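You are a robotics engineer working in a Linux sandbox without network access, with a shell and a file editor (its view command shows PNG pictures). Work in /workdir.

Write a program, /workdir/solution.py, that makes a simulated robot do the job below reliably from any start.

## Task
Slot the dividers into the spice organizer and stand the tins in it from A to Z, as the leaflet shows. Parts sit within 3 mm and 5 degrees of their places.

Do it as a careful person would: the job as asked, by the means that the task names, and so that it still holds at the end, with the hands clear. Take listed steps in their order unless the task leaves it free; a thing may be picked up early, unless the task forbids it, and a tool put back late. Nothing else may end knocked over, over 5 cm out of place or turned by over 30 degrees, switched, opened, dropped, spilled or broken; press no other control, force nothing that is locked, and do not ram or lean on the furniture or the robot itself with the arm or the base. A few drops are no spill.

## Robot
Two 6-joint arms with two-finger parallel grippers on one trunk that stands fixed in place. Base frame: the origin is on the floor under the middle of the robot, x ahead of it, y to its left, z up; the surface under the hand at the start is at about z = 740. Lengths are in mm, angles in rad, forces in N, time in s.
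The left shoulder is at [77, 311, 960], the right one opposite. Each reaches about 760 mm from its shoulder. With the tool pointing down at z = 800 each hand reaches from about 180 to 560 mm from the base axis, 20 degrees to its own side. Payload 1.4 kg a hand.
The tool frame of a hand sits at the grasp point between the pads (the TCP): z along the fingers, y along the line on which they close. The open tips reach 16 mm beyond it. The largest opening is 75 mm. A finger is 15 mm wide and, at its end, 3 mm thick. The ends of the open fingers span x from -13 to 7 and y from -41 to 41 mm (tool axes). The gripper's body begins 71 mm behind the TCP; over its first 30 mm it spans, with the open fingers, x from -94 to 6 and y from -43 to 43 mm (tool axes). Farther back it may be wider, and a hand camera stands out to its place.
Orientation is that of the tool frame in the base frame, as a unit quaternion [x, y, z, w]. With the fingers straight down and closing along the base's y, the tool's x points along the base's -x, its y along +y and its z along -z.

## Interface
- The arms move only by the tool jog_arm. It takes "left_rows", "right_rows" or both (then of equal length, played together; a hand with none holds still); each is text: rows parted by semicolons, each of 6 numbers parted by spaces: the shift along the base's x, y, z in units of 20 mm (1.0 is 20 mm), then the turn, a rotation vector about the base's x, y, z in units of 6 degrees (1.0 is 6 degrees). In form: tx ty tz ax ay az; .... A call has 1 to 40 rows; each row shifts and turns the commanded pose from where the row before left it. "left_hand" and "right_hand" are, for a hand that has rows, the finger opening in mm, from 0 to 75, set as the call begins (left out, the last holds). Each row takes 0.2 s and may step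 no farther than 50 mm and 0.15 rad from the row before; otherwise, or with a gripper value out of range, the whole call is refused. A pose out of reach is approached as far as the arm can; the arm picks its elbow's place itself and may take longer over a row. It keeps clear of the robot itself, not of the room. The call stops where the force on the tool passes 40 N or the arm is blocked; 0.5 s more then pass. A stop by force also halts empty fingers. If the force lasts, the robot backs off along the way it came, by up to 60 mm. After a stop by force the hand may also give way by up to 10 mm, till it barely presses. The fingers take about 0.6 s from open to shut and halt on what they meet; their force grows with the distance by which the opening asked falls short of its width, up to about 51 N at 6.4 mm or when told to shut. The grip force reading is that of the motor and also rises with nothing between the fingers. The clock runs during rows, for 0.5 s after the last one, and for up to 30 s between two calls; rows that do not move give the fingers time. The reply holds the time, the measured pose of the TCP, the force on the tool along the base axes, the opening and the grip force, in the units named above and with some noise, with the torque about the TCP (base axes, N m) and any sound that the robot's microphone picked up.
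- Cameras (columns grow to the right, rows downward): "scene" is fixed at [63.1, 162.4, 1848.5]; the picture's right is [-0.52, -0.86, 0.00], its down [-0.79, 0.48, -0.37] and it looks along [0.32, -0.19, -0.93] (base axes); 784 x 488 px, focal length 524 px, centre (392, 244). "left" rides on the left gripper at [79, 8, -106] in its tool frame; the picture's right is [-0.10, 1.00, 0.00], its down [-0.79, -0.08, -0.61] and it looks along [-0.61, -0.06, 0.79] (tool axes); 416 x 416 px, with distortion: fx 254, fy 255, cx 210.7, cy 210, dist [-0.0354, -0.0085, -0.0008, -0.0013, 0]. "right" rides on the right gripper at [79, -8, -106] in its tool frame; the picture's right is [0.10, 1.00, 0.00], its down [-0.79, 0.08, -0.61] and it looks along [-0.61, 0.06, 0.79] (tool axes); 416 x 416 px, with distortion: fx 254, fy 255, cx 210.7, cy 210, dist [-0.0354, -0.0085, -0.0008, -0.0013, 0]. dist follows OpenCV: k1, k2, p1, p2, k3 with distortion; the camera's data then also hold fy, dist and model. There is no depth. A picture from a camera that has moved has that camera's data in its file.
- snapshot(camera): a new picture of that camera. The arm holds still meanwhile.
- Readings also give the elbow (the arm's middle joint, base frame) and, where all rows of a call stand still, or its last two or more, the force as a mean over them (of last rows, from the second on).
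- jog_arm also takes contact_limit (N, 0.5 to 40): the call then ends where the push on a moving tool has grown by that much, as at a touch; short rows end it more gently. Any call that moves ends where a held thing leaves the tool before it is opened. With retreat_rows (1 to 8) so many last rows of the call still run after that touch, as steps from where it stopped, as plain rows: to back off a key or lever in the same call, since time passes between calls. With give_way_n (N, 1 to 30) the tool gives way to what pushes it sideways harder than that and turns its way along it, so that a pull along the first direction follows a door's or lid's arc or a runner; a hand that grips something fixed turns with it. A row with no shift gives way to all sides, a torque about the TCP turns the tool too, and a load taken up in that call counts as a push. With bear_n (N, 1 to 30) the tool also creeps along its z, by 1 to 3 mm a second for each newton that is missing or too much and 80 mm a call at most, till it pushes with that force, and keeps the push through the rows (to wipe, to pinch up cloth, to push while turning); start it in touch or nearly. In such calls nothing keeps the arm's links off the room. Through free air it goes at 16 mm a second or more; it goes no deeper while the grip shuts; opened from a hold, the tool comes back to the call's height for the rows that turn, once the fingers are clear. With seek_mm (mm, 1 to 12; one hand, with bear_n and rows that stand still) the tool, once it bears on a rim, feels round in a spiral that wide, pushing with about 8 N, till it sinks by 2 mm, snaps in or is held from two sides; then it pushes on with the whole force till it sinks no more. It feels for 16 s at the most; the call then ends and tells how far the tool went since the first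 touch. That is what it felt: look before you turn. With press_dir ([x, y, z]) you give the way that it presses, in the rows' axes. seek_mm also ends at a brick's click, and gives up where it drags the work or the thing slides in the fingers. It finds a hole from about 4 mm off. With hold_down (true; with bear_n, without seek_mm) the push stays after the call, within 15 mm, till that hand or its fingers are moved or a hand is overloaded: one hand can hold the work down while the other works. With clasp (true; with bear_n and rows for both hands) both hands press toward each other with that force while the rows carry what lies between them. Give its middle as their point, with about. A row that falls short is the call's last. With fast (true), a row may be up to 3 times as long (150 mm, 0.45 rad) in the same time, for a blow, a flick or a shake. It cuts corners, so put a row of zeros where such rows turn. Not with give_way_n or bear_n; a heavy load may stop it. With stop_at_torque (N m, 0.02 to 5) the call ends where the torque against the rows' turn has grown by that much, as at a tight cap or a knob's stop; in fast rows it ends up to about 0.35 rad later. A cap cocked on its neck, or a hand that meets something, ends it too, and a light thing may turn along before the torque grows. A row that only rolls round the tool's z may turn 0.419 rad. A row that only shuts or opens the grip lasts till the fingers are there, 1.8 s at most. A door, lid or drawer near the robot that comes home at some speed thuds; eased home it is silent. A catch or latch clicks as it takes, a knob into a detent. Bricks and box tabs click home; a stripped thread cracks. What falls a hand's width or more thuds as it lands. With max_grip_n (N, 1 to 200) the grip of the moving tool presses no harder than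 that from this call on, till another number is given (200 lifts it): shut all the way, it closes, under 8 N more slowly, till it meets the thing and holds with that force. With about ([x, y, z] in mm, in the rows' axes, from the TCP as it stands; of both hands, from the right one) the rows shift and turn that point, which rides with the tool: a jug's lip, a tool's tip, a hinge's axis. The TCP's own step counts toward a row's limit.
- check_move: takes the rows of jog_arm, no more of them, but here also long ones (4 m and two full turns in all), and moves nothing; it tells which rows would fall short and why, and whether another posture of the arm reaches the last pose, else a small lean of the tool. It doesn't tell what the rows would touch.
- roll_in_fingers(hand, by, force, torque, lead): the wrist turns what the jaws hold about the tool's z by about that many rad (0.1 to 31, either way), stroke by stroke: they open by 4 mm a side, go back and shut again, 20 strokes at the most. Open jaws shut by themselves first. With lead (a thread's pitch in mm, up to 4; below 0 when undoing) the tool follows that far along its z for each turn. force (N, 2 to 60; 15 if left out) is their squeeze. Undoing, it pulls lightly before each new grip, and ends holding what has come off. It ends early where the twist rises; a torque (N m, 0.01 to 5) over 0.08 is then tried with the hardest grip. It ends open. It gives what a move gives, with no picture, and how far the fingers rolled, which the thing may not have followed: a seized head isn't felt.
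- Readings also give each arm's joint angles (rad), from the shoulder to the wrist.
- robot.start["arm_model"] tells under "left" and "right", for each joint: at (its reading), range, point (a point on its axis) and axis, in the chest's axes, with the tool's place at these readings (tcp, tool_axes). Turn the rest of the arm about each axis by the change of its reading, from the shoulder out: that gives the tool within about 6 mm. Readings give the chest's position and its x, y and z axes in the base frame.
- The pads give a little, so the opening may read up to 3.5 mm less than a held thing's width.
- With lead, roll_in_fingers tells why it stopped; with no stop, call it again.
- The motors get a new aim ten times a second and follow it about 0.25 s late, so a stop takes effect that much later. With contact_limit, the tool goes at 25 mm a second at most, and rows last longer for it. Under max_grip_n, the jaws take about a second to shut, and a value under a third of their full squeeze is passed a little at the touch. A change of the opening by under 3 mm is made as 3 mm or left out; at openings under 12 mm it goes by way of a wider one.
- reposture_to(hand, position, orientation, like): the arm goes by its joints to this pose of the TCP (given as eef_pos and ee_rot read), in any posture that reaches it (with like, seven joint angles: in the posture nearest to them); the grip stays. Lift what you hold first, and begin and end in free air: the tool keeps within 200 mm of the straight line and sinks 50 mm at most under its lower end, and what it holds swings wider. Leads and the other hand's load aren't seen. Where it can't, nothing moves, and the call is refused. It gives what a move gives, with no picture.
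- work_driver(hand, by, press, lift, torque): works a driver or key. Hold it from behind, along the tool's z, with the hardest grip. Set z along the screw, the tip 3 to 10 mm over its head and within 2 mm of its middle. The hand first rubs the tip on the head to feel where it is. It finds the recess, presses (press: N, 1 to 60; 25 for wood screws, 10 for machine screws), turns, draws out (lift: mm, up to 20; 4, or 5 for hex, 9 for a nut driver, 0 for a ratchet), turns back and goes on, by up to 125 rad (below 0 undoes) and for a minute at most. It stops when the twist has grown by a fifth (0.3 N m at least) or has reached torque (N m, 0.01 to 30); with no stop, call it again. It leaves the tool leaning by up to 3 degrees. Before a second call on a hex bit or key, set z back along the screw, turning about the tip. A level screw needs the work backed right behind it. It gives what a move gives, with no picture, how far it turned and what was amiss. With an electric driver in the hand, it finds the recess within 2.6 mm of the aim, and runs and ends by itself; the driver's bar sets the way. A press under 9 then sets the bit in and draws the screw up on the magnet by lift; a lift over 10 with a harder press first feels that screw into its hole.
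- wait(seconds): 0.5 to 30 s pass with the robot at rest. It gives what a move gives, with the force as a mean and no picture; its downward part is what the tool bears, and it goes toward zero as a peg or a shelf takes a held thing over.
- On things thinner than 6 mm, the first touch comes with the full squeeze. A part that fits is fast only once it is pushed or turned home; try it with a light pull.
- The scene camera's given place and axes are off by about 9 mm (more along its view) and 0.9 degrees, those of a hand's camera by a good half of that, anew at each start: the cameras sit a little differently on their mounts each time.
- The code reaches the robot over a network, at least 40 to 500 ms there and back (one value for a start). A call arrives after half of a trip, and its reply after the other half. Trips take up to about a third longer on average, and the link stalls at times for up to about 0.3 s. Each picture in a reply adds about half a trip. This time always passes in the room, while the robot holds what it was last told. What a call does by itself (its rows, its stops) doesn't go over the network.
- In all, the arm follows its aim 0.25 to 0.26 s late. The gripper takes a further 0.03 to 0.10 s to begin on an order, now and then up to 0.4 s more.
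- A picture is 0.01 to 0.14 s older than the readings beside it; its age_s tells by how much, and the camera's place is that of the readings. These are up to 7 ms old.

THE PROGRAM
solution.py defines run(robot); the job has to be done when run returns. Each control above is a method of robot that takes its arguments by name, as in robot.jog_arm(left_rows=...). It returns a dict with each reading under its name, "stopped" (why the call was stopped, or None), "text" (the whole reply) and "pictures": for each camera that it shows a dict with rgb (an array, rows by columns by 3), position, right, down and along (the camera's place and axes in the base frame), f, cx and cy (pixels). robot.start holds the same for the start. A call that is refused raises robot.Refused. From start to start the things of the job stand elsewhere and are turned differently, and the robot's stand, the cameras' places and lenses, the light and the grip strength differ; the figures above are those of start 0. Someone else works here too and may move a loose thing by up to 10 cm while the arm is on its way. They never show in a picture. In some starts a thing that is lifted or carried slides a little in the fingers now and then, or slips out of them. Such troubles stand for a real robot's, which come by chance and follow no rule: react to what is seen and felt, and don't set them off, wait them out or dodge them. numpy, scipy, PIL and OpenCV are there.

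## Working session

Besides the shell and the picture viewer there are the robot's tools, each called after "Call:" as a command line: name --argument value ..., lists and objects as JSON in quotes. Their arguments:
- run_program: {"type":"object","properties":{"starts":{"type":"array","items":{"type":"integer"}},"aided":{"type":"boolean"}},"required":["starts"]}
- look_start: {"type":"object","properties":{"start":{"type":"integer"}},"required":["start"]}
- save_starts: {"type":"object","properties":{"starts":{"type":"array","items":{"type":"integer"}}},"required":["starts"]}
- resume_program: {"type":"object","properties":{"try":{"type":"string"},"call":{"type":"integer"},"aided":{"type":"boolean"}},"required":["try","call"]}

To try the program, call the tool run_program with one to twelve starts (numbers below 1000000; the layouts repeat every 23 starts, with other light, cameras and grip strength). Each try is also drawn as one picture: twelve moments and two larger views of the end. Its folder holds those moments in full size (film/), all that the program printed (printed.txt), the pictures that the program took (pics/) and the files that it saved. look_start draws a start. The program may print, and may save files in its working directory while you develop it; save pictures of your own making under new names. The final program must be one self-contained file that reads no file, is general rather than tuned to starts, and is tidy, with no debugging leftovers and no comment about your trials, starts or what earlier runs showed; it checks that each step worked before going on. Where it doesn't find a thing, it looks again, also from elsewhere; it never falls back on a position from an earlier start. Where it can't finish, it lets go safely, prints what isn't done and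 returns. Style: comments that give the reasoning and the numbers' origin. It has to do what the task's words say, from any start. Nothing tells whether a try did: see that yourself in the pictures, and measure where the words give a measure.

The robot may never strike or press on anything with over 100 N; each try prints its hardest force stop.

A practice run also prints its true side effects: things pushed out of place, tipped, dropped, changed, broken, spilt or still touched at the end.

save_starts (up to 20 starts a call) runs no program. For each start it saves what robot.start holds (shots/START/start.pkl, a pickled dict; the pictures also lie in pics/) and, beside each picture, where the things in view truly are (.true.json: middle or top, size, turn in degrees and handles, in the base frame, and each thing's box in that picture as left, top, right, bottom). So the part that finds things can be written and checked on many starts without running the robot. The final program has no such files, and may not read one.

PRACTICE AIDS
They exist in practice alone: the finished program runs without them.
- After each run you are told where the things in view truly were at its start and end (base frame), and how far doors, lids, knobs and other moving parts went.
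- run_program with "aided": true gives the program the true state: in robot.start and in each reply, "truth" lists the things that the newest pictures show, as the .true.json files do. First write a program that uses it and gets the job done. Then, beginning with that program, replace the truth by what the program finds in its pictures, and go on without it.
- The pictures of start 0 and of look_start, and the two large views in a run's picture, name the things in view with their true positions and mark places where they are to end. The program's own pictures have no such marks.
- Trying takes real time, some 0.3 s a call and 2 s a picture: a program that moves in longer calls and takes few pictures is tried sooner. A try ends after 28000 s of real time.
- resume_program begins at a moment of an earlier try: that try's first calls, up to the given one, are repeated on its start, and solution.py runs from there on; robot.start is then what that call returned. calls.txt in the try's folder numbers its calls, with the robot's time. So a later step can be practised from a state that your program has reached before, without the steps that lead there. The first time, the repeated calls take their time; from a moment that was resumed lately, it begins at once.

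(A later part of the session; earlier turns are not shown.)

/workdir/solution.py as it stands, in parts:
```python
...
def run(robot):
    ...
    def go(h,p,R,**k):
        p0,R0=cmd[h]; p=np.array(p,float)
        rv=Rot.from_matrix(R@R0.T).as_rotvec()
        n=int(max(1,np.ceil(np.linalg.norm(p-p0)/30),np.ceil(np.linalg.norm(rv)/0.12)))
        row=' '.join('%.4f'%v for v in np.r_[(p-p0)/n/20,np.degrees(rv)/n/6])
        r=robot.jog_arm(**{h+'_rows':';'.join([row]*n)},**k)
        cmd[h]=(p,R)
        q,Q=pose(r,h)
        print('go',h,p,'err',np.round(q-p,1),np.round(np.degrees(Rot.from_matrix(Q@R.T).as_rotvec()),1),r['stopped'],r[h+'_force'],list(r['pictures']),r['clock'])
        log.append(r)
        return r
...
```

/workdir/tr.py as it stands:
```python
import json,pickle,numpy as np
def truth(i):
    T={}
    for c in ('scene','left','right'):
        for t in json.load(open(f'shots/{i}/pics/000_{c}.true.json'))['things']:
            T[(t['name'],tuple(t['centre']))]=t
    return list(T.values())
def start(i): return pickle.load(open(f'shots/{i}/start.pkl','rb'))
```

View /workdir/v/a.png

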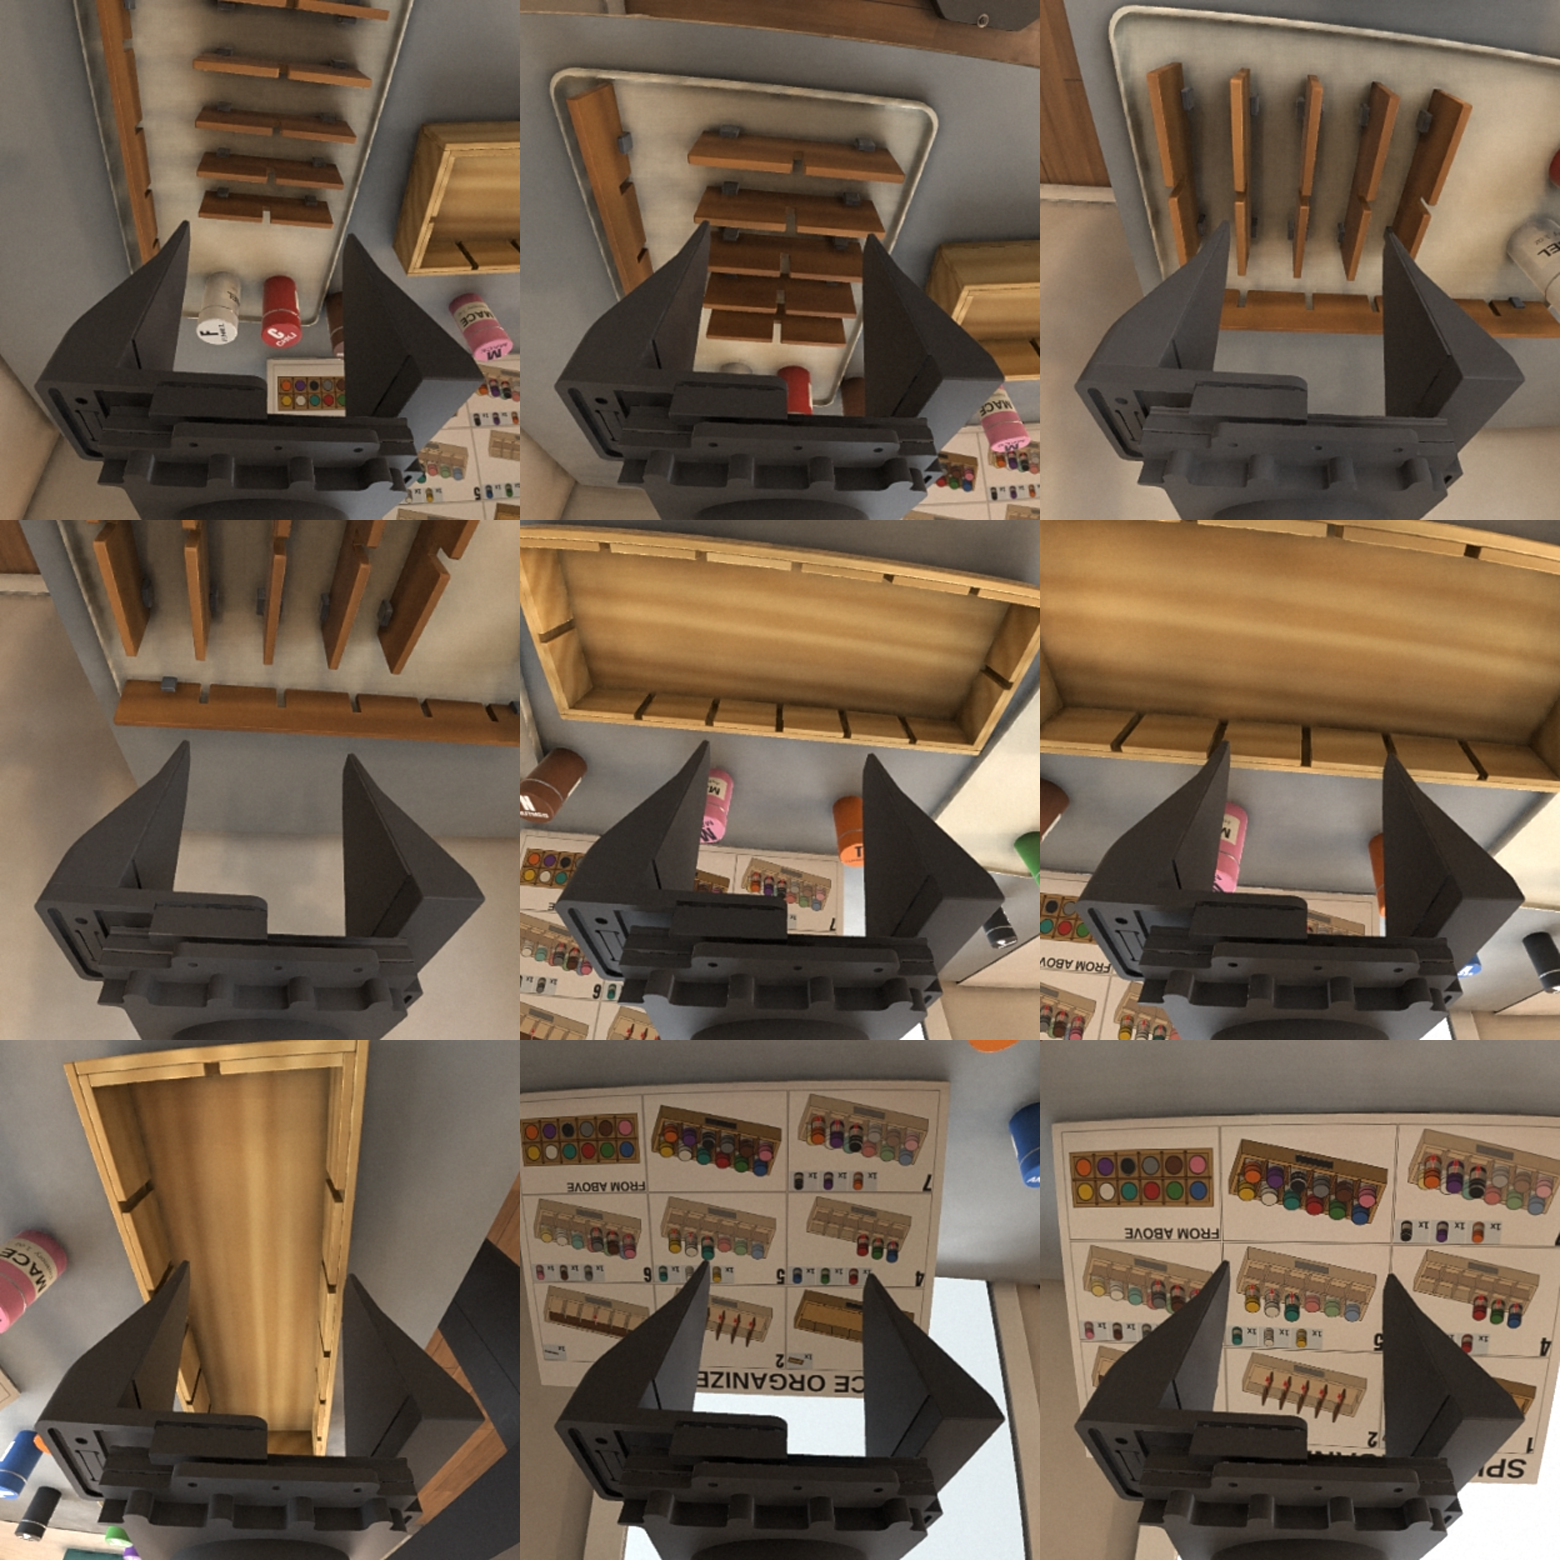

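View /workdir/runs/003_start4/pics/000_scene.png

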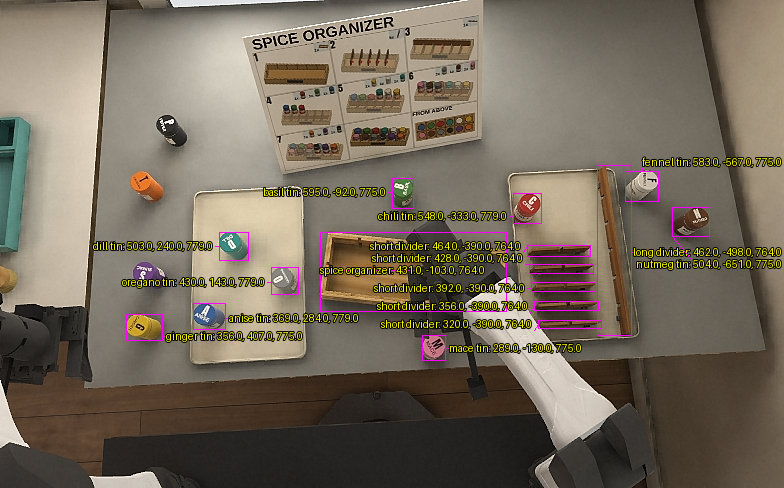

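```bash
cd /workdir; cat > z.py <<'E'
import sys,cv2
f=sys.argv[1]; x0,y0,x1,y1=map(int,sys.argv[2:6]); s=float(sys.argv[6]); out=sys.argv[7] if len(sys.argv)>7 else 'v/a.png'
im=cv2.imread(f)[y0:y1,x0:x1]
cv2.imwrite(out,cv2.resize(im,None,fx=s,fy=s,interpolation=cv2.INTER_CUBIC))
E
python3 z.py runs/004_start0/pics/017_right.png 0 0 300 220 4 v/a.png; python3 z.py runs/004_start0/pics/013_right.png 0 0 416 210 3.5 v/b.png; python3 z.py runs/004_start0/pics/023_right.png 0 60 416 260 3.5 v/c.png
```

```text
(no output)
```

View /workdir/v/a.png

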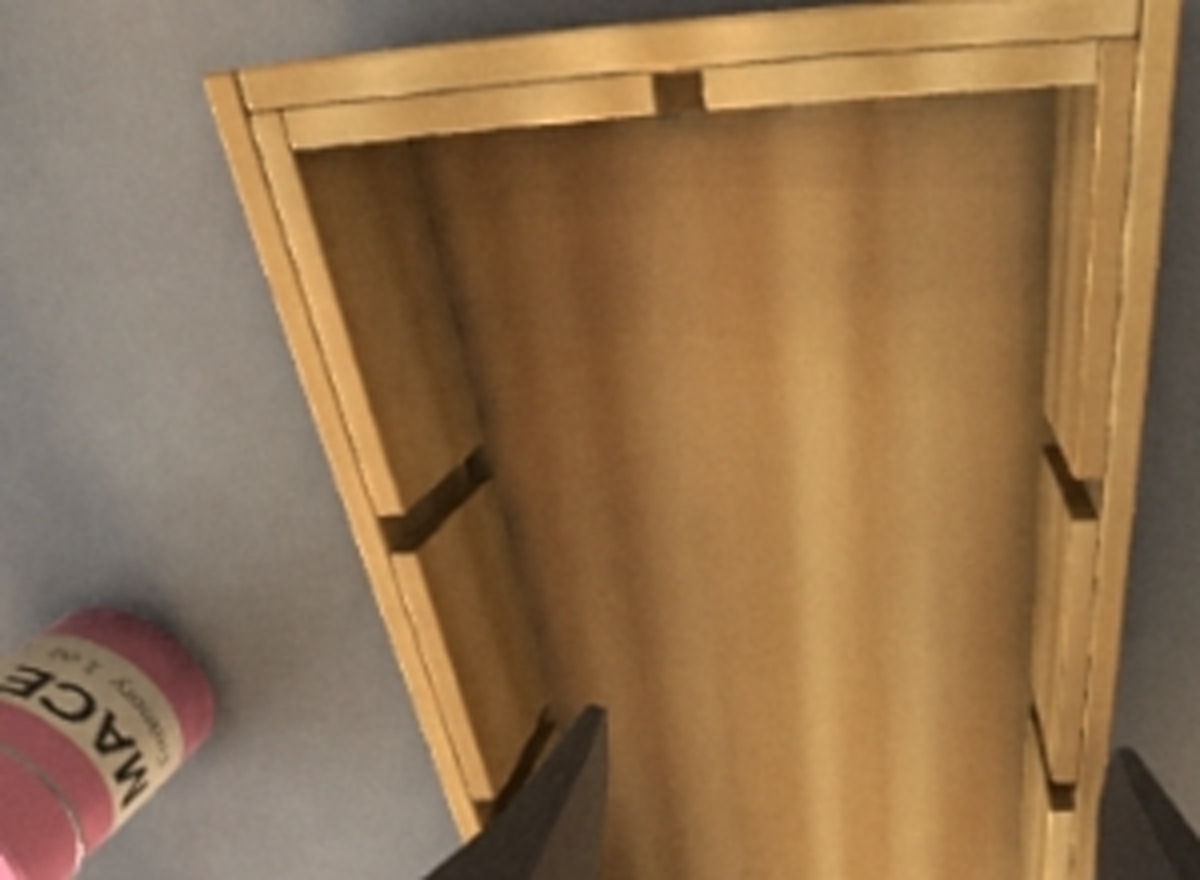

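View /workdir/v/b.png

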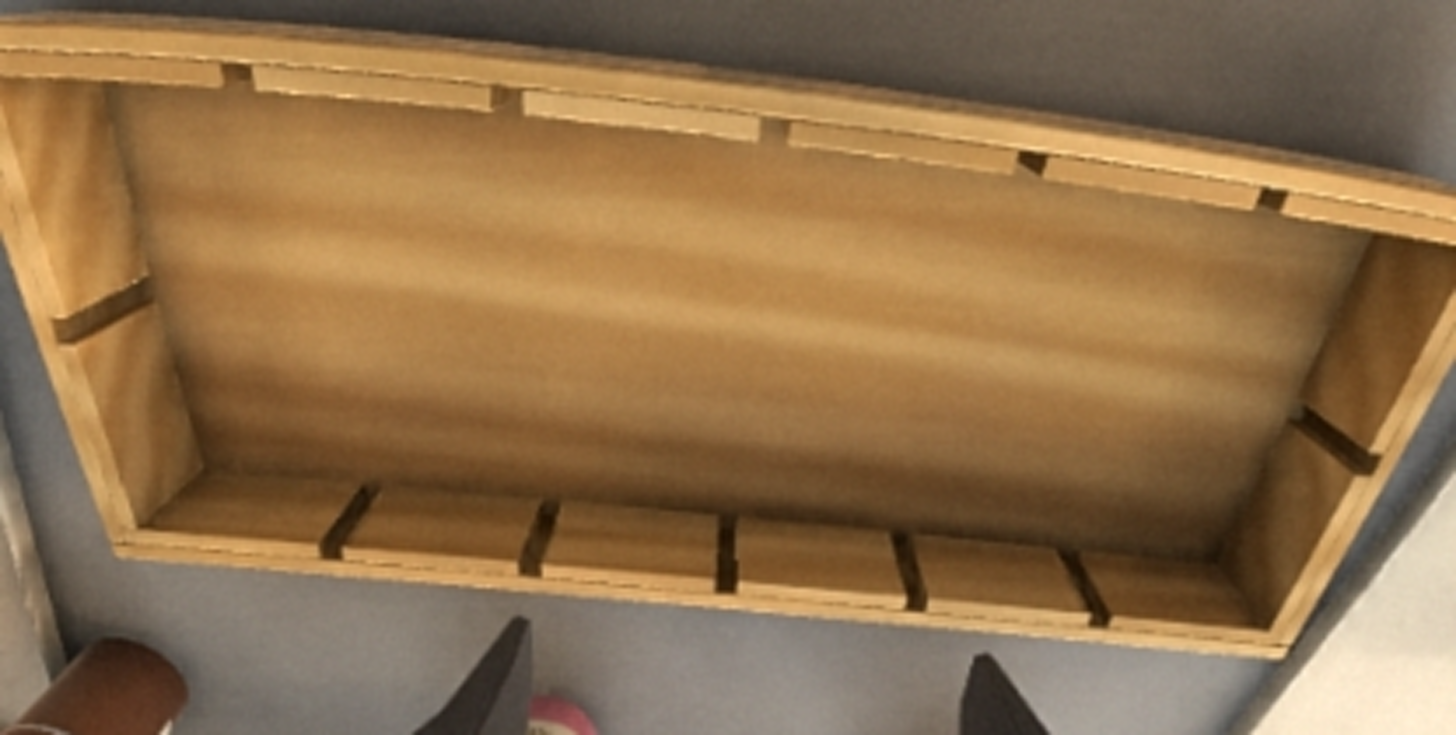

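View /workdir/v/c.png

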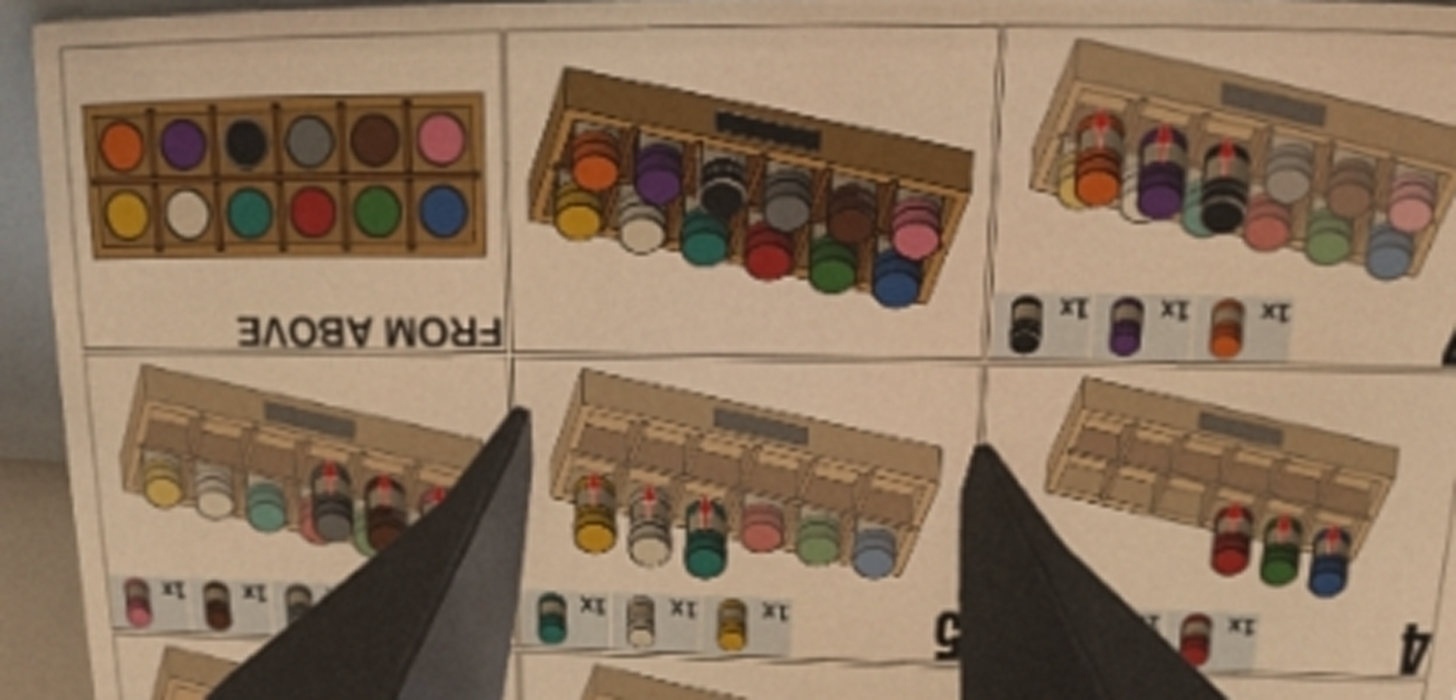

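```bash
cd /workdir; cat > t1.py <<'E'
import pickle,numpy as np
from tr import *
from scipy.spatial.transform import Rotation as Rot
np.set_printoptions(precision=3,suppress=True,linewidth=160)
s=start(0); log=pickle.load(open('runs/004_start0/log.pkl','rb'))
def fk(m,q):
    T=np.eye(4)
    for a,p,q0,qq in zip(m['axis'],m['point'],m['at'],q):
        a=np.array(a);p=np.array(p)
        if not a.any(): continue
        R=Rot.from_rotvec(a/np.linalg.norm(a)*(qq-q0)).as_matrix()
        J=np.eye(4);J[:3,:3]=R;J[:3,3]=p-R@p
        T=T@J
    E=np.eye(4);E[:3,:3]=np.array(m['tool_axes']).T;E[:3,3]=m['tcp']
    T=T@E;T[2,3]+=960
    return T
last=None
for r in log:
    if 'right_eef_pos' in r:
        last=r
        T=fk(s['arm_model']['right'],r['right_joint angles'])
        R=Rot.from_quat(r['right_ee_rot']).as_matrix()
        print(T[:3,3]-r['right_eef_pos'],np.degrees(Rot.from_matrix(T[:3,:3]@R.T).as_rotvec()),r['right_joint angles'])
    elif 'right' in r['pictures']:
        p=r['pictures']['right']
        print('   cam in tool',R.T@(p['position']-last['right_eef_pos']),R.T@p['right'],R.T@p['along'])
# zero pose
for i in (0,4,12):
  for h in ('left','right'):
    m=start(i)['arm_model'][h]
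    T=np.eye(4); out=[]
    for a,p,q0,qq in zip(m['axis'],m['point'],m['at'],[0,0,0,np.pi/2,np.pi/2,np.pi/2,0]):
        a=np.array(a);p=np.array(p)
        if not a.any(): continue
        out.append((T[:3,:3]@p+T[:3,3],T[:3,:3]@a))
        R=Rot.from_rotvec(a/np.linalg.norm(a)*(qq-q0)).as_matrix()
        J=np.eye(4);J[:3,:3]=R;J[:3,3]=p-R@p
        T=T@J
    print(i,h,[list(np.round(o[0],1)) for o in out].__repr__().replace('np.float64',''),T[:3,:3]@m['tcp']+T[:3,3])
    if i==0: print(np.array([o[1] for o in out]), T[:3,:3]@np.array(m['tool_axes']).T)
for i in range(0,12):
    s=start(i)
    print(i,[(c,p['rgb'].shape[:2],p['f'],p['cx'],p['cy'],p.get('fy'),p.get('dist')) for c,p in s['pictures'].items() if c!='left'])
E
python3 t1.py
```

```text
[-0.156 -0.225 -0.323] [ 0.025  0.005 -0.048] [-0.353, 0.555, 0.0, 1.433, 1.155, 1.573, -0.356]
   cam in tool [  79.941   -7.492 -105.525] [ 0.098  0.995 -0.002] [-0.61   0.062  0.79 ]
[ 0.072 -0.095  0.181] [ 0.01  -0.042  0.009] [-0.422, 0.419, 0.0, 1.936, 0.787, 1.573, -0.422]
   cam in tool [  80.012   -7.512 -106.025] [ 0.097  0.995 -0.002] [-0.609  0.061  0.791]
[ 0.212 -0.027  0.246] [-0.036 -0.083 -0.05 ] [-0.52, 0.508, 0.0, 1.799, 0.836, 1.574, 1.049]
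   cam in tool [  80.073   -8.222 -105.879] [ 0.096  0.995 -0.   ] [-0.608  0.059  0.792]
[-0.334 -0.248 -0.218] [ 0.08   0.082 -0.168] [-0.522, 0.428, 0.0, 1.817, 0.723, 1.871, 1.021]
   cam in tool [  79.565   -8.146 -105.921] [0.094 0.995 0.003] [-0.608  0.056  0.792]
[-0.443 -0.397  0.046] [0.047 0.024 0.009] [-0.002, 0.368, 0.0, 1.62, 1.154, 1.574, 0.0]
[-0.267  0.131 -0.333] [-0.107  0.051  0.059] [0.386, 0.674, 0.0, 1.243, 1.223, 1.569, 0.225]
   cam in tool [  79.781   -7.131 -106.013] [ 0.097  0.995 -0.001] [-0.61  0.06  0.79]
[-0.055  0.118 -0.308] [-0.087 -0.004 -0.057] [0.37, 0.81, 0.0, 1.285, 1.044, 1.569, 0.215]
   cam in tool [  79.836   -7.339 -105.013] [ 0.096  0.995 -0.001] [-0.608  0.059  0.792]
[0.224 0.15  0.061] [-0.064 -0.045  0.011] [0.325, 0.478, 0.0, 1.85, 0.815, 1.573, -1.243]
   cam in tool [  78.429   -7.372 -105.5  ] [ 0.097  0.995 -0.001] [-0.61   0.061  0.79 ]
[ 0.061 -0.071  0.23 ] [0.095 0.103 0.002] [0.386, 0.665, 0.0, 1.178, 1.292, 1.571, 0.222]
[ 0.095 -0.207 -0.114] [-0.086  0.045 -0.035] [0.305, 1.094, 0.0, 0.325, 1.244, 1.723, 0.262]
   cam in tool [  80.827   -7.337 -106.45 ] [0.097 0.995 0.   ] [-0.603  0.059  0.795]
[-0.06   0.136  0.362] [ 0.052  0.043 -0.122] [0.185, 1.208, 0.0, 0.284, 1.122, 1.669, 0.161]
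   cam in tool [  78.9     -7.428 -106.579] [ 0.094  0.996 -0.001] [-0.612  0.058  0.788]
[0.116 0.336 0.05 ] [-0.013 -0.034  0.009] [0.005, 0.442, 0.0, 1.412, 1.293, 1.571, 0.009]
0 left [[(60.0), (300.0), (-40.9)], [(80.0), (300.0), (0.0)], [(80.0), (300.0), (264.0)], [(325.0), (300.0), (324.0)], [(364.5), (300.0), (250.1)], [(325.0), (300.1), (214.7)]] [280.986 300.057  83.738]
[[ 0.  0. -1.]
 [-0.  1.  0.]
 [-0.  1.  0.]
 [-0.  1. -0.]
 [ 1.  0. -0.]
 [-0.  0.  1.]] [[-1. -0.  0.]
 [-0.  1. -0.]
 [-0. -0. -1.]]
0 right [[(60.0), (-300.0), (-40.9)], [(80.0), (-300.0), (0.0)], [(80.0), (-300.0), (264.0)], [(325.0), (-299.9), (324.0)], [(364.5), (-299.9), (250.0)], [(325.0), (-300.0), (214.7)]] [ 280.999 -300.031   83.718]
[[ 0.  0.  1.]
 [-0.  1.  0.]
 [-0.  1.  0.]
 [-0.  1.  0.]
 [-1. -0. -0.]
 [ 0.  0. -1.]] [[-1. -0.  0.]
 [-0.  1.  0.]
 [ 0.  0. -1.]]
4 left [[(60.0), (300.0), (-40.9)], [(80.0), (300.0), (0.0)], [(80.0), (300.0), (264.0)], [(325.0), (300.0), (324.1)], [(364.4), (300.0), (250.0)], [(325.0), (300.0), (214.8)]] [281.035 299.947  83.697]
4 right [[(60.0), (-300.0), (-40.9)], [(80.0), (-299.9), (-0.0)], [(80.0), (-300.0), (264.0)], [(325.0), (-300.0), (324.0)], [(364.5), (-300.1), (250.0)], [(325.0), (-300.0), (214.7)]] [ 280.957 -300.016   83.636]
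12 left [[(60.0), (300.0), (-40.9)], [(79.9), (300.0), (0.0)], [(80.0), (300.0), (264.0)], [(325.0), (300.0), (323.9)], [(364.6), (300.0), (250.0)], [(325.1), (300.0), (214.6)]] [281.036 299.982  83.645]
12 right [[(60.0), (-300.0), (-40.9)], [(80.0), (-299.9), (0.0)], [(80.0), (-300.0), (264.0)], [(325.0), (-300.0), (324.0)], [(364.5), (-300.0), (250.0)], [(325.0), (-300.0), (214.7)]] [ 281.051 -300.022   83.703]
0 [('scene', (488, 784), 523.8, 392.0, 244.0, None, None), ('right', (416, 416), 254.0, 210.7, 210.0, 255.0, array([-0.035, -0.009, -0.001, -0.001,  0.   ]))]
1 [('scene', (488, 784), 579.6, 392.0, 244.0, None, None), ('right', (416, 416), 254.0, 210.7, 210.0, 255.0, array([-0.035, -0.009, -0.001, -0.001,  0.   ]))]
2 [('scene', (488, 784), 627.2, 392.0, 244.0, None, None), ('right', (416, 416), 254.0, 210.7, 210.0, 255.0, array([-0.035, -0.009, -0.001, -0.001,  0.   ]))]
3 [('scene', (488, 784), 615.0, 392.0, 244.0, None, None), ('right', (416, 416), 254.0, 210.7, 210.0, 255.0, array([-0.035, -0.009, -0.001, -0.001,  0.   ]))]
4 [('scene', (488, 784), 606.4, 392.0, 244.0, None, None), ('right', (416, 416), 254.0, 210.7, 210.0, 255.0, array([-0.035, -0.009, -0.001, -0.001,  0.   ]))]
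5 [('scene', (488, 784), 526.0, 392.0, 244.0, None, None), ('right', (416, 416), 254.0, 210.7, 210.0, 255.0, array([-0.035, -0.009, -0.001, -0.001,  0.   ]))]
6 [('scene', (488, 784), 602.9, 392.0, 244.0, None, None), ('right', (416, 416), 254.0, 210.7, 210.0, 255.0, array([-0.035, -0.009, -0.001, -0.001,  0.   ]))]
7 [('scene', (488, 784), 587.7, 392.0, 244.0, None, None), ('right', (416, 416), 254.0, 210.7, 210.0, 255.0, array([-0.035, -0.009, -0.001, -0.001,  0.   ]))]
8 [('scene', (488, 784), 670.4, 392.0, 244.0, None, None), ('right', (416, 416), 254.0, 210.7, 210.0, 255.0, array([-0.035, -0.009, -0.001, -0.001,  0.   ]))]
9 [('scene', (488, 784), 596.3, 392.0, 244.0, None, None), ('right', (416, 416), 254.0, 210.7, 210.0, 255.0, array([-0.035, -0.009, -0.001, -0.001,  0.   ]))]
10 [('scene', (488, 784), 670.4, 392.0, 244.0, None, None), ('right', (416, 416), 254.0, 210.7, 210.0, 255.0, array([-0.035, -0.009, -0.001, -0.001,  0.   ]))]
11 [('scene', (488, 784), 670.4, 392.0, 244.0, None, None), ('right', (416, 416), 254.0, 210.7, 210.0, 255.0, array([-0.035, -0.009, -0.001, -0.001,  0.   ]))]
```

```bash
cd /workdir; mkdir -p src; cat > src/kin0.py <<'E'
import numpy as np, pickle
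from scipy.spatial.transform import Rotation as Rot
np.set_printoptions(precision=2,suppress=True,linewidth=170)
DOWN=np.diag([-1.,1,-1])
def rx(a): c,s=np.cos(a),np.sin(a); return np.array([[1,0,0],[0,c,-s],[0,s,c]])
def ry(a): c,s=np.cos(a),np.sin(a); return np.array([[c,0,s],[0,1,0],[-s,0,c]])
def rz(a): c,s=np.cos(a),np.sin(a); return np.array([[c,-s,0],[s,c,0],[0,0,1]])
def frame(R=np.eye(3),p=(0,0,0)):
    T=np.eye(4);T[:3,:3]=R;T[:3,3]=p;return T
def inv(T): return frame(T[:3,:3].T,-T[:3,:3].T@T[:3,3])
def ori(yaw,pitch=0): return rz(np.radians(yaw))@ry(-np.radians(pitch))@DOWN
def read(r,h): return frame(Rot.from_quat(r[h+'_ee_rot']).as_matrix(),r[h+'_eef_pos'])
SIDE={'left':1,'right':-1}
def ik(h,T):
    W=T[:3,3]+T[:3,:3]@[-44,0,-166.3]-[60,300*SIDE[h],960]
    a=np.arctan2(W[1],W[0])
    th,b,c=Rot.from_matrix(rz(-a)@T[:3,:3]@DOWN).as_euler('YXZ')
    x=np.hypot(W[0],W[1])+74*np.sin(th)-20; z=W[2]+74*np.cos(th)
    d=np.hypot(x,z); L1=264;L2=np.hypot(245,60)
    k=(d*d-L1*L1-L2*L2)/(2*L1*L2)
    if abs(k)>1: return None
    e=np.arccos(k)
    q2=np.arctan2(x,z)-np.arctan2(L2*np.sin(e),L1+L2*np.cos(e))
    q3=e-np.arctan2(245,60)
    return np.array([a,q2,q3,th-q2-q3,b,c])
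def fk(h,q):
    T=frame(rz(q[0]),[60,300*SIDE[h],960])@frame(ry(q[1]),[20,0,0])@frame(ry(q[2]),[0,0,264])@frame(ry(q[3]),[245,0,60])@frame(rx(q[4]),[0,0,-74])@frame(rz(q[5]))
    return T@frame(DOWN,[-44,0,-166.3])
def qread(r,h):
    j=r[h+'_joint angles'];s=SIDE[h]
    return np.array([-s*j[0],j[1],j[3]-np.pi/2,j[4]-np.pi/2,s*(j[5]-np.pi/2),s*j[6]])
LO=np.array([-2.5,-1.536,0.035-np.pi/2,-1.536-np.pi/2,-1.535,-2.059]);HI=np.array([2.5,2.059,3.054-np.pi/2,1.536-np.pi/2,1.535,2.059])
def ok(h,T,m=0.05):
    q=ik(h,T)
    return q is not None and (q>LO+m).all() and (q<HI-m).all() and q[2]>-1.1
class X:
    def __init__(s,robot):
        s.r=robot;s.cmd={h:read(robot.start,h) for h in SIDE};s.log=[];s.last=robot.start
    def go(s,h,p,R,still=0,v=30,quiet=False,**k):
        T0=s.cmd[h];p=np.array(p,float)
        rv=Rot.from_matrix(R@T0[:3,:3].T).as_rotvec()
        n=int(max(1,np.ceil(np.linalg.norm(p-T0[:3,3])/v),np.ceil(np.linalg.norm(rv)/0.12)))
        row=' '.join('%.5f'%x for x in np.r_[(p-T0[:3,3])/n/20,np.degrees(rv)/n/6])
        r=s.r.jog_arm(**{h+'_rows':';'.join([row]*n+['0 0 0 0 0 0']*still)},**k)
        s.cmd[h]=frame(R,p);s.last=r
        if not quiet: s.show('go',h,r)
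        s.log.append(('go',h,s.cmd[h],r));return r
    def show(s,w,h,r):
        Q=read(r,h);C=s.cmd[h]
        print(w,h,C[:3,3],'err',Q[:3,3]-C[:3,3],np.degrees(Rot.from_matrix(Q[:3,:3]@C[:3,:3].T).as_rotvec()),r['stopped'],r[h+'_force'],r[h+'_gripper_width'],r['clock'])
    def wait(s,h,t=0.5):
        r=s.r.wait(seconds=t);s.show('  wait',h,r);s.last=r;s.log.append(('wait',h,s.cmd[h],r));return r
    def snap(s,c):
        r=s.r.snapshot(camera=c);s.log.append(('snap',c,s.last,r));return r
    def save(s): pickle.dump((s.r.start,s.log),open('log.pkl','wb'))
E
cat > t2.py <<'E'
import sys; sys.path.insert(0,'src')
from kin0 import *
from tr import *
log=pickle.load(open('runs/004_start0/log.pkl','rb'))
for r in log:
    if 'right_eef_pos' in r:
      for h in ('right',):
        print(qread(r,h)-ik(h,read(r,h)),(inv(fk(h,qread(r,h)))@read(r,h))[:3,3])
print(qread(r,'left')-ik('left',read(r,'left')))
for p in (0,10,20,30,40,50):
  print(p,[max([x for x in range(200,900,5) if ok('right',frame(ori(0,p),[x,-300,z]))]+[60])-60 for z in (780,800,850,900,950)],[min([x for x in range(100,900,5) if ok('right',frame(ori(0,p),[x,-300,z]))]+[999])-60 for z in (780,800,850,900,950)])
E
python3 t2.py
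cat src/kin0.py - > solution.py <<'E'
def run(robot):
    x=X(robot);h='right'
    p=np.array([420.,-143,880]);R=ori(9)
    x.go(h,p,R)
    for i in range(4): x.wait(h)
    x.wait(h,3)
    for ax in (1,0,2):
      for s in (0.5,)*5+(-0.5,)*5:
        p=p+np.eye(3)[ax]*s
        x.go(h,p,R)
      x.wait(h,2)
    for i in range(4):
        p=p+[0,0,-5];x.go(h,p,R,still=3)
    print(x.last['text'])
    x.save()
E
```

```text
[-0.  0.  0. -0.  0. -0.] [-0.15  0.21 -0.36]
[-0. -0. -0.  0.  0.  0.] [0.08 0.08 0.16]
[ 0. -0.  0. -0.  0. -0.] [ 0.07 -0.28  0.22]
[-0.  0. -0.  0.  0. -0.] [ 0.2   0.26 -0.34]
[-0. -0.  0. -0.  0.  0.] [-0.43  0.37  0.02]
[ 0.  0. -0.  0. -0. -0.] [-0.22 -0.2  -0.37]
[ 0.  0. -0. -0. -0. -0.] [-0.01 -0.15 -0.35]
[ 0.  0. -0. -0. -0. -0.] [0.12 0.2  0.04]
[-0.  0. -0.  0.  0.  0.] [0.07 0.05 0.19]
[ 0.    0.01 -0.02  0.01 -0.   -0.  ] [ 0.03  0.18 -0.23]
[ 0.    0.02 -0.04  0.02 -0.   -0.  ] [ 0.13 -0.15  0.27]
[ 0. -0. -0. -0. -0. -0.] [ 0.13 -0.36  0.02]Traceback (most recent call last):
  File "/workdir/t2.py", line 9, in <module>
    print(qread(r,'left')-ik('left',read(r,'left')))
          ~~~~~^^^^^^^^^^
  File "/workdir/src/kin0.py", line 30, in qread
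    j=r[h+'_joint angles'];s=SIDE[h]
      ~^^^^^^^^^^^^^^^^^^^
KeyError: 'left_joint angles'
```

Call:
run_program --starts '[0]'

```text
start 0: the program ran to its end; ended at 50 s after 43 calls; force stops 0; side effects: none; picture: runs/005_start0/film.png
truly, at the start (base frame, mm): spice organizer middle [408.0, -143.0, 764.0], turned 99.0 degrees; short divider middle [307.0, -440.0, 764.0], turned -90.0 degrees; short divider middle [343.0, -440.0, 764.0], turned -90.0 degrees; short divider middle [379.0, -440.0, 764.0], turned -90.0 degrees; short divider middle [415.0, -440.0, 764.0], turned -90.0 degrees; short divider middle [451.0, -440.0, 764.0], turned -90.0 degrees; long divider middle [449.0, -548.0, 764.0], turned 0.0 degrees; anise tin middle [682.0, 105.0, 775.0], turned 100.0 degrees; basil tin middle [567.0, 232.0, 779.0], turned -173.0 degrees; chili tin middle [563.0, -414.0, 779.0], turned 144.0 degrees; dill tin middle [417.0, 188.0, 779.0], turned 39.0 degrees; fennel tin middle [564.0, -478.0, 779.0], turned -171.0 degrees; ginger tin middle [312.0, 164.0, 779.0], turned -142.0 degrees; mace tin middle [572.0, -181.0, 775.0], turned -56.0 degrees; nutmeg tin middle [584.0, -336.0, 775.0], turned 97.0 degrees; oregano tin middle [566.0, 397.0, 775.0], turned 159.0 degrees
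truly, at the end (base frame, mm): spice organizer middle [408.0, -143.0, 764.0], turned 99.0 degrees; long divider middle [449.0, -548.0, 764.0], turned 0.0 degrees; anise tin middle [682.0, 105.0, 775.0], turned 100.0 degrees; basil tin middle [567.0, 232.0, 779.0], turned -173.0 degrees; chili tin middle [563.0, -414.0, 779.0], turned 144.0 degrees; dill tin middle [417.0, 188.0, 779.0], turned 39.0 degrees; fennel tin middle [564.0, -478.0, 779.0], turned -171.0 degrees; ginger tin middle [312.0, 164.0, 779.0], turned -142.0 degrees; mace tin middle [572.0, -181.0, 775.0], turned -56.0 degrees; nutmeg tin middle [584.0, -336.0, 775.0], turned 97.0 degrees; oregano tin middle [566.0, 397.0, 775.0], turned 159.0 degrees; pepper tin middle [721.0, 281.0, 775.0], turned 160.0 degrees; sumac tin middle [562.0, 331.0, 775.0], turned 85.0 degrees; turmeric tin middle [572.0, -23.0, 775.0], turned 115.0 degrees; pot brush middle [467.0, 650.0, 776.0], turned -90.0 degrees; divider tray middle [449.0, -470.0, 748.0], turned -90.0 degrees
5.0 30.5
  wait right [ 420. -143.  880.] err [-0.4  0.  -1.3] [-0.03  0.34  0.06] None [1.5, 0.7, 0.2] 75.0 33.1
go right [ 420.  -143.   880.5] err [-0.4  0.  -1.8] [-0.03  0.34  0.06] None [1.4, 1.2, 0.2] 75.0 33.9
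go right [ 420. -143.  881.] err [-0.5  0.  -1.6] [-0.03  0.34  0.06] None [1.2, 1.0, -0.2] 75.0 34.7
go right [ 420.  -143.   881.5] err [-0.5  0.1 -2.1] [-0.03  0.34  0.06] None [1.5, 1.0, -1.0] 75.0 35.6
go right [ 420. -143.  882.] err [-0.6 -0.1 -1.8] [-0.02  0.23  0.06] None [0.6, 0.5, -1.7] 75.0 36.4
go right [ 420.  -143.   882.5] err [-0.5 -0.1 -2.2] [-0.02  0.23  0.06] None [0.7, 0.8, 0.5] 75.0 37.2
go right [ 420. -143.  882.] err [-0.5  0.  -1.7] [-0.02  0.23  0.06] None [0.9, 0.5, -1.2] 75.0 38.0
go right [ 420.  -143.   881.5] err [-0.5  0.  -1.1] [-0.02  0.23  0.06] None [0.9, 0.1, -1.6] 75.0 38.9
go right [ 420. -143.  881.] err [-0.5  0.  -0.6] [-0.02  0.23  0.06] None [0.8, -0.1, -0.9] 75.0 39.7
go right [ 420.  -143.   880.5] err [-0.5  0.  -0.3] [-0.02  0.23  0.06] None [1.6, 0.4, 0.2] 75.0 40.5
go right [ 420. -143.  880.] err [-0.5  0.   0.2] [-0.02  0.23  0.06] None [2.1, 0.7, -0.9] 75.0 41.4
  wait right [ 420. -143.  880.] err [-0.5  0.   0.2] [-0.02  0.23  0.06] None [0.5, 0.4, -0.2] 75.0 44.0
go right [ 420. -143.  875.] err [-0.9  0.   0.6] [-0.01  0.11  0.06] None [-0.1, -0.2, 1.5] 75.0 45.4
go right [ 420. -143.  870.] err [-0.7 -0.4  0.3] [-0.01  0.11 -0.05] None [0.0, -0.3, 1.4] 75.0 46.8
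go right [ 420. -143.  865.] err [-0.3 -0.6 -0.1] [-0.02  0.23 -0.05] None [-0.3, -0.4, 1.3] 75.0 48.3
go right [ 420. -143.  860.] err [-0.9 -0.2 -0.2] [-0.01  0.11  0.06] None [-0.3, 0.3, 0.4] 75.0 49.7
clock: 49.7
left_eef_pos: [263.3, 458.5, 968.4]
left_ee_rot: [-0.001, 1.0, 0.004, -0.001]
left_force: [-0.6, 0.3, 0.3]
left_mean force: [0.12, 0.01, 0.06]
left_moment: [0.04, 0.03, 0.0]
left_gripper_width: 75.0
left_finger_force: 0.1
left_joint angles: [-0.565, 0.082, 0.0, 1.787, 1.271, 1.578, -0.564]
left_elbow: [95.0, 322.0, 1223.1]
right_eef_pos: [419.1, -143.2, 859.8]
right_ee_rot: [-0.079, 0.997, 0.0, -0.001]
right_force: [-0.3, 0.3, 0.4]
right_mean force: [0.06, 0.17, 1.08]
right_moment: [-0.05, 0.03, 0.01]
right_gripper_width: 75.0
right_finger_force: 0.0
right_joint angles: [0.386, 0.702, 0.0, 1.356, 1.086, 1.569, 0.227]
right_elbow: [236.1, -228.1, 1162.2]
right joints allow a turn about the tool's z of: [1.745, -2.269]
chest position: [0.0, 0.1, 960.0]
chest axes: [[1.0, 0.0, 0.0], [0.0, 1.0, 0.0], [0.0, 0.0, 1.0]]
```

```bash
cd /workdir; head -32 runs/005_start0/printed.txt | cut -c1-120; sed -i "/^print(qread(r,'left')/d" t2.py; python3 t2.py | tail -6
```

```text
go right [ 420. -143.  880.] err [-0.4 -0.1 -0.6] [-0.01  0.11  0.29] None [-4.1, -1.6, -0.6] 75.0 3.2
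  wait right [ 420. -143.  880.] err [-0.1  0.  -0.6] [0.11 0.01 0.29] None [-2.6, -1.7, 0.5] 75.0 4.3
  wait right [ 420. -143.  880.] err [-0.1  0.  -0.5] [0.11 0.01 0.29] None [-2.9, -1.0, 0.4] 75.0 5.4
  wait right [ 420. -143.  880.] err [-0.1  0.  -0.5] [0.11 0.01 0.29] None [-1.7, -0.8, -0.3] 75.0 6.5
  wait right [ 420. -143.  880.] err [ 0.   0.  -0.5] [0.11 0.01 0.29] None [-1.2, -0.6, 0.2] 75.0 7.7
  wait right [ 420. -143.  880.] err [ 0.   0.  -0.5] [0.11 0.01 0.29] None [-1.3, -0.3, -0.6] 75.0 11.3
go right [ 420.  -142.5  880. ] err [-0.5  0.1 -0.3] [0.11 0.01 0.29] None [0.4, -0.7, 0.2] 75.0 12.1
go right [ 420. -142.  880.] err [ 0.4  0.2 -0.1] [0.11 0.01 0.18] None [-3.1, -2.0, -0.8] 75.0 12.9
go right [ 420.  -141.5  880. ] err [ 0.4 -0.2  0. ] [0.11 0.01 0.29] None [-2.3, -1.2, -0.3] 75.0 13.8
go right [ 420. -141.  880.] err [ 0.2 -0.3 -0.1] [0.11 0.01 0.18] None [0.3, -0.3, 0.4] 75.0 14.6
go right [ 420.  -140.5  880. ] err [ 0.2 -0.8 -0.1] [0.11 0.01 0.18] None [-0.5, 0.4, 0.2] 75.0 15.4
go right [ 420. -141.  880.] err [ 0.2 -0.3 -0.1] [0.11 0.01 0.18] None [0.2, 0.0, 0.5] 75.0 16.2
go right [ 420.  -141.5  880. ] err [0.4 0.5 0. ] [0.11 0.01 0.18] None [-0.3, -0.4, 0.1] 75.0 17.1
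go right [ 420. -142.  880.] err [0.4 0.  0. ] [0.11 0.01 0.18] None [0.5, -0.2, 1.5] 75.0 17.9
go right [ 420.  -142.5  880. ] err [0.4 0.5 0. ] [0.11 0.01 0.18] None [0.6, 1.0, -0.4] 75.0 18.8
go right [ 420. -143.  880.] err [0.5 0.6 0. ] [0.11 0.01 0.06] None [2.1, -0.1, -0.2] 75.0 19.6
  wait right [ 420. -143.  880.] err [ 0.4  0.4 -0.2] [0.11 0.12 0.06] None [1.9, 0.4, 0.0] 75.0 22.3
go right [ 420.5 -143.   880. ] err [-0.1  0.5 -0.6] [-0.01  0.11  0.06] None [-1.3, -1.3, -0.3] 75.0 23.1
go right [ 421. -143.  880.] err [0.5 0.3 0. ] [0.11 0.01 0.06] None [-2.5, -0.4, 0.1] 75.0 23.9
go right [ 421.5 -143.   880. ] err [ 0.9  0.6 -0.8] [0.11 0.01 0.06] None [-3.9, -1.5, -0.9] 75.0 24.8
go right [ 422. -143.  880.] err [ 0.2  0.8 -0.6] [-0.01  0.11  0.06] None [-2.7, -1.1, -0.6] 75.0 25.6
go right [ 422.5 -143.   880. ] err [ 0.7  0.7 -0.4] [0.11 0.01 0.06] None [-2.8, -0.4, 0.3] 75.0 26.4
go right [ 422. -143.  880.] err [-0.4 -0.1 -1.4] [-0.03  0.34 -0.05] None [-4.1, -2.3, -0.6] 75.0 27.2
go right [ 421.5 -143.   880. ] err [ 0.3  0.  -1.2] [-0.02  0.23 -0.05] None [-0.4, 0.2, -0.8] 75.0 28.1
go right [ 421. -143.  880.] err [-1.   0.  -1.8] [-0.03  0.34 -0.05] None [2.4, 0.7, -0.6] 75.0 28.9
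go right [ 420.5 -143.   880. ] err [-0.5  0.  -1.8] [-0.03  0.34 -0.05] None [2.1, 2.5, -0.2] 75.0 29.7
go right [ 420. -143.  880.] err [-0.3  0.  -1.3] [-0.03  0.34  0.06] None [1.2, 2.1, 0.7] 75.0 30.5
  wait right [ 420. -143.  880.] err [-0.4  0.  -1.3] [-0.03  0.34  0.06] None [1.5, 0.7, 0.2] 75.0 33.1
go right [ 420.  -143.   880.5] err [-0.4  0.  -1.8] [-0.03  0.34  0.06] None [1.4, 1.2, 0.2] 75.0 33.9
go right [ 420. -143.  881.] err [-0.5  0.  -1.6] [-0.03  0.34  0.06] None [1.2, 1.0, -0.2] 75.0 34.7
go right [ 420.  -143.   881.5] err [-0.5  0.1 -2.1] [-0.03  0.34  0.06] None [1.5, 1.0, -1.0] 75.0 35.6
go right [ 420. -143.  882.] err [-0.6 -0.1 -1.8] [-0.02  0.23  0.06] None [0.6, 0.5, -1.7] 75.0 36.4
0 [485, 480, 470, 445, 405] [55, 40, 40, 40, 45]
10 [525, 520, 510, 495, 470] [95, 70, 40, 40, 45]
20 [570, 565, 555, 540, 515] [140, 120, 40, 40, 45]
30 [610, 610, 600, 585, 565] [190, 170, 75, 50, 50]
40 [650, 650, 640, 630, 610] [235, 225, 120, 95, 75]
50 [685, 685, 680, 670, 655] [275, 270, 235, 145, 115]
```

```bash
cd /workdir; cat src/kin0.py - > solution.py <<'E'
def run(robot):
    x=X(robot)
    o=[t for t in robot.start['truth'] if 'organ' in t['name']][0]
    O=frame(rz(np.radians(o['yaw'])),o['centre']);O[2,3]=740
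    rng=np.random.default_rng(1)
    park={'left':[260,460,968],'right':[260,-465,968]}
    for h in SIDE: x.go(h,park[h],ori(0))
    for h in ('right','left'):
        x.go(h,[330,SIDE[h]*330,1000],ori(0))
        first=True
        n=0
        while n<(22 if h=='right' else 14):
            c=O@[rng.uniform(-130,130),rng.uniform(-30,30),0,1]
            base=np.degrees(np.arctan2(c[1]-300*SIDE[h],c[0]-60))
            yaw=base+rng.uniform(-105,105);pitch=rng.uniform(-20,40)
            R=ori(yaw,pitch);z=rng.uniform(860,940)
            d=R@[-0.35,0,0.94]
            cam=c[:3]-d*(z+80-770)/-d[2]; cam[2]=z+80
            p=cam-R@[79,0,-106]
            if p[2]<865 or p[0]>590 or not ok(h,frame(R,p)) or np.hypot(p[0]-60,p[1]-300*SIDE[h])<220 or p[0]<200: continue
            C=x.cmd[h]
            # by way of the arm's own heading so the roll joint stays in range
            q0=ik(h,C);q1=ik(h,frame(R,p))
            Ts=[fk(h,q0+(q1-q0)*s) for s in np.linspace(0,1,31)]
            if min(T[2,3] for T in Ts)<855: continue
            rows=[' '.join('%.5f'%v for v in np.r_[(B[:3,3]-A[:3,3])/20,np.degrees(Rot.from_matrix(B[:3,:3]@A[:3,:3].T).as_rotvec())/6]) for A,B in zip(Ts,Ts[1:])]
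            r=robot.jog_arm(**{h+'_rows':';'.join(rows+['0 0 0 0 0 0']*4)})
            x.cmd[h]=frame(R,p);x.last=r;x.show('go',h,r)
            x.snap(h);n+=1
            if n==3:
                for w in (55,40,20,5,0,75):
                    x.go(h,p,R,still=6,**{h+'_hand':w});x.snap(h)
        x.go(h,[330,SIDE[h]*330,1000],ori(0))
        x.go(h,park[h],ori(0))
    x.snap('scene')
    x.save()
E
```

```text
(no output)
```

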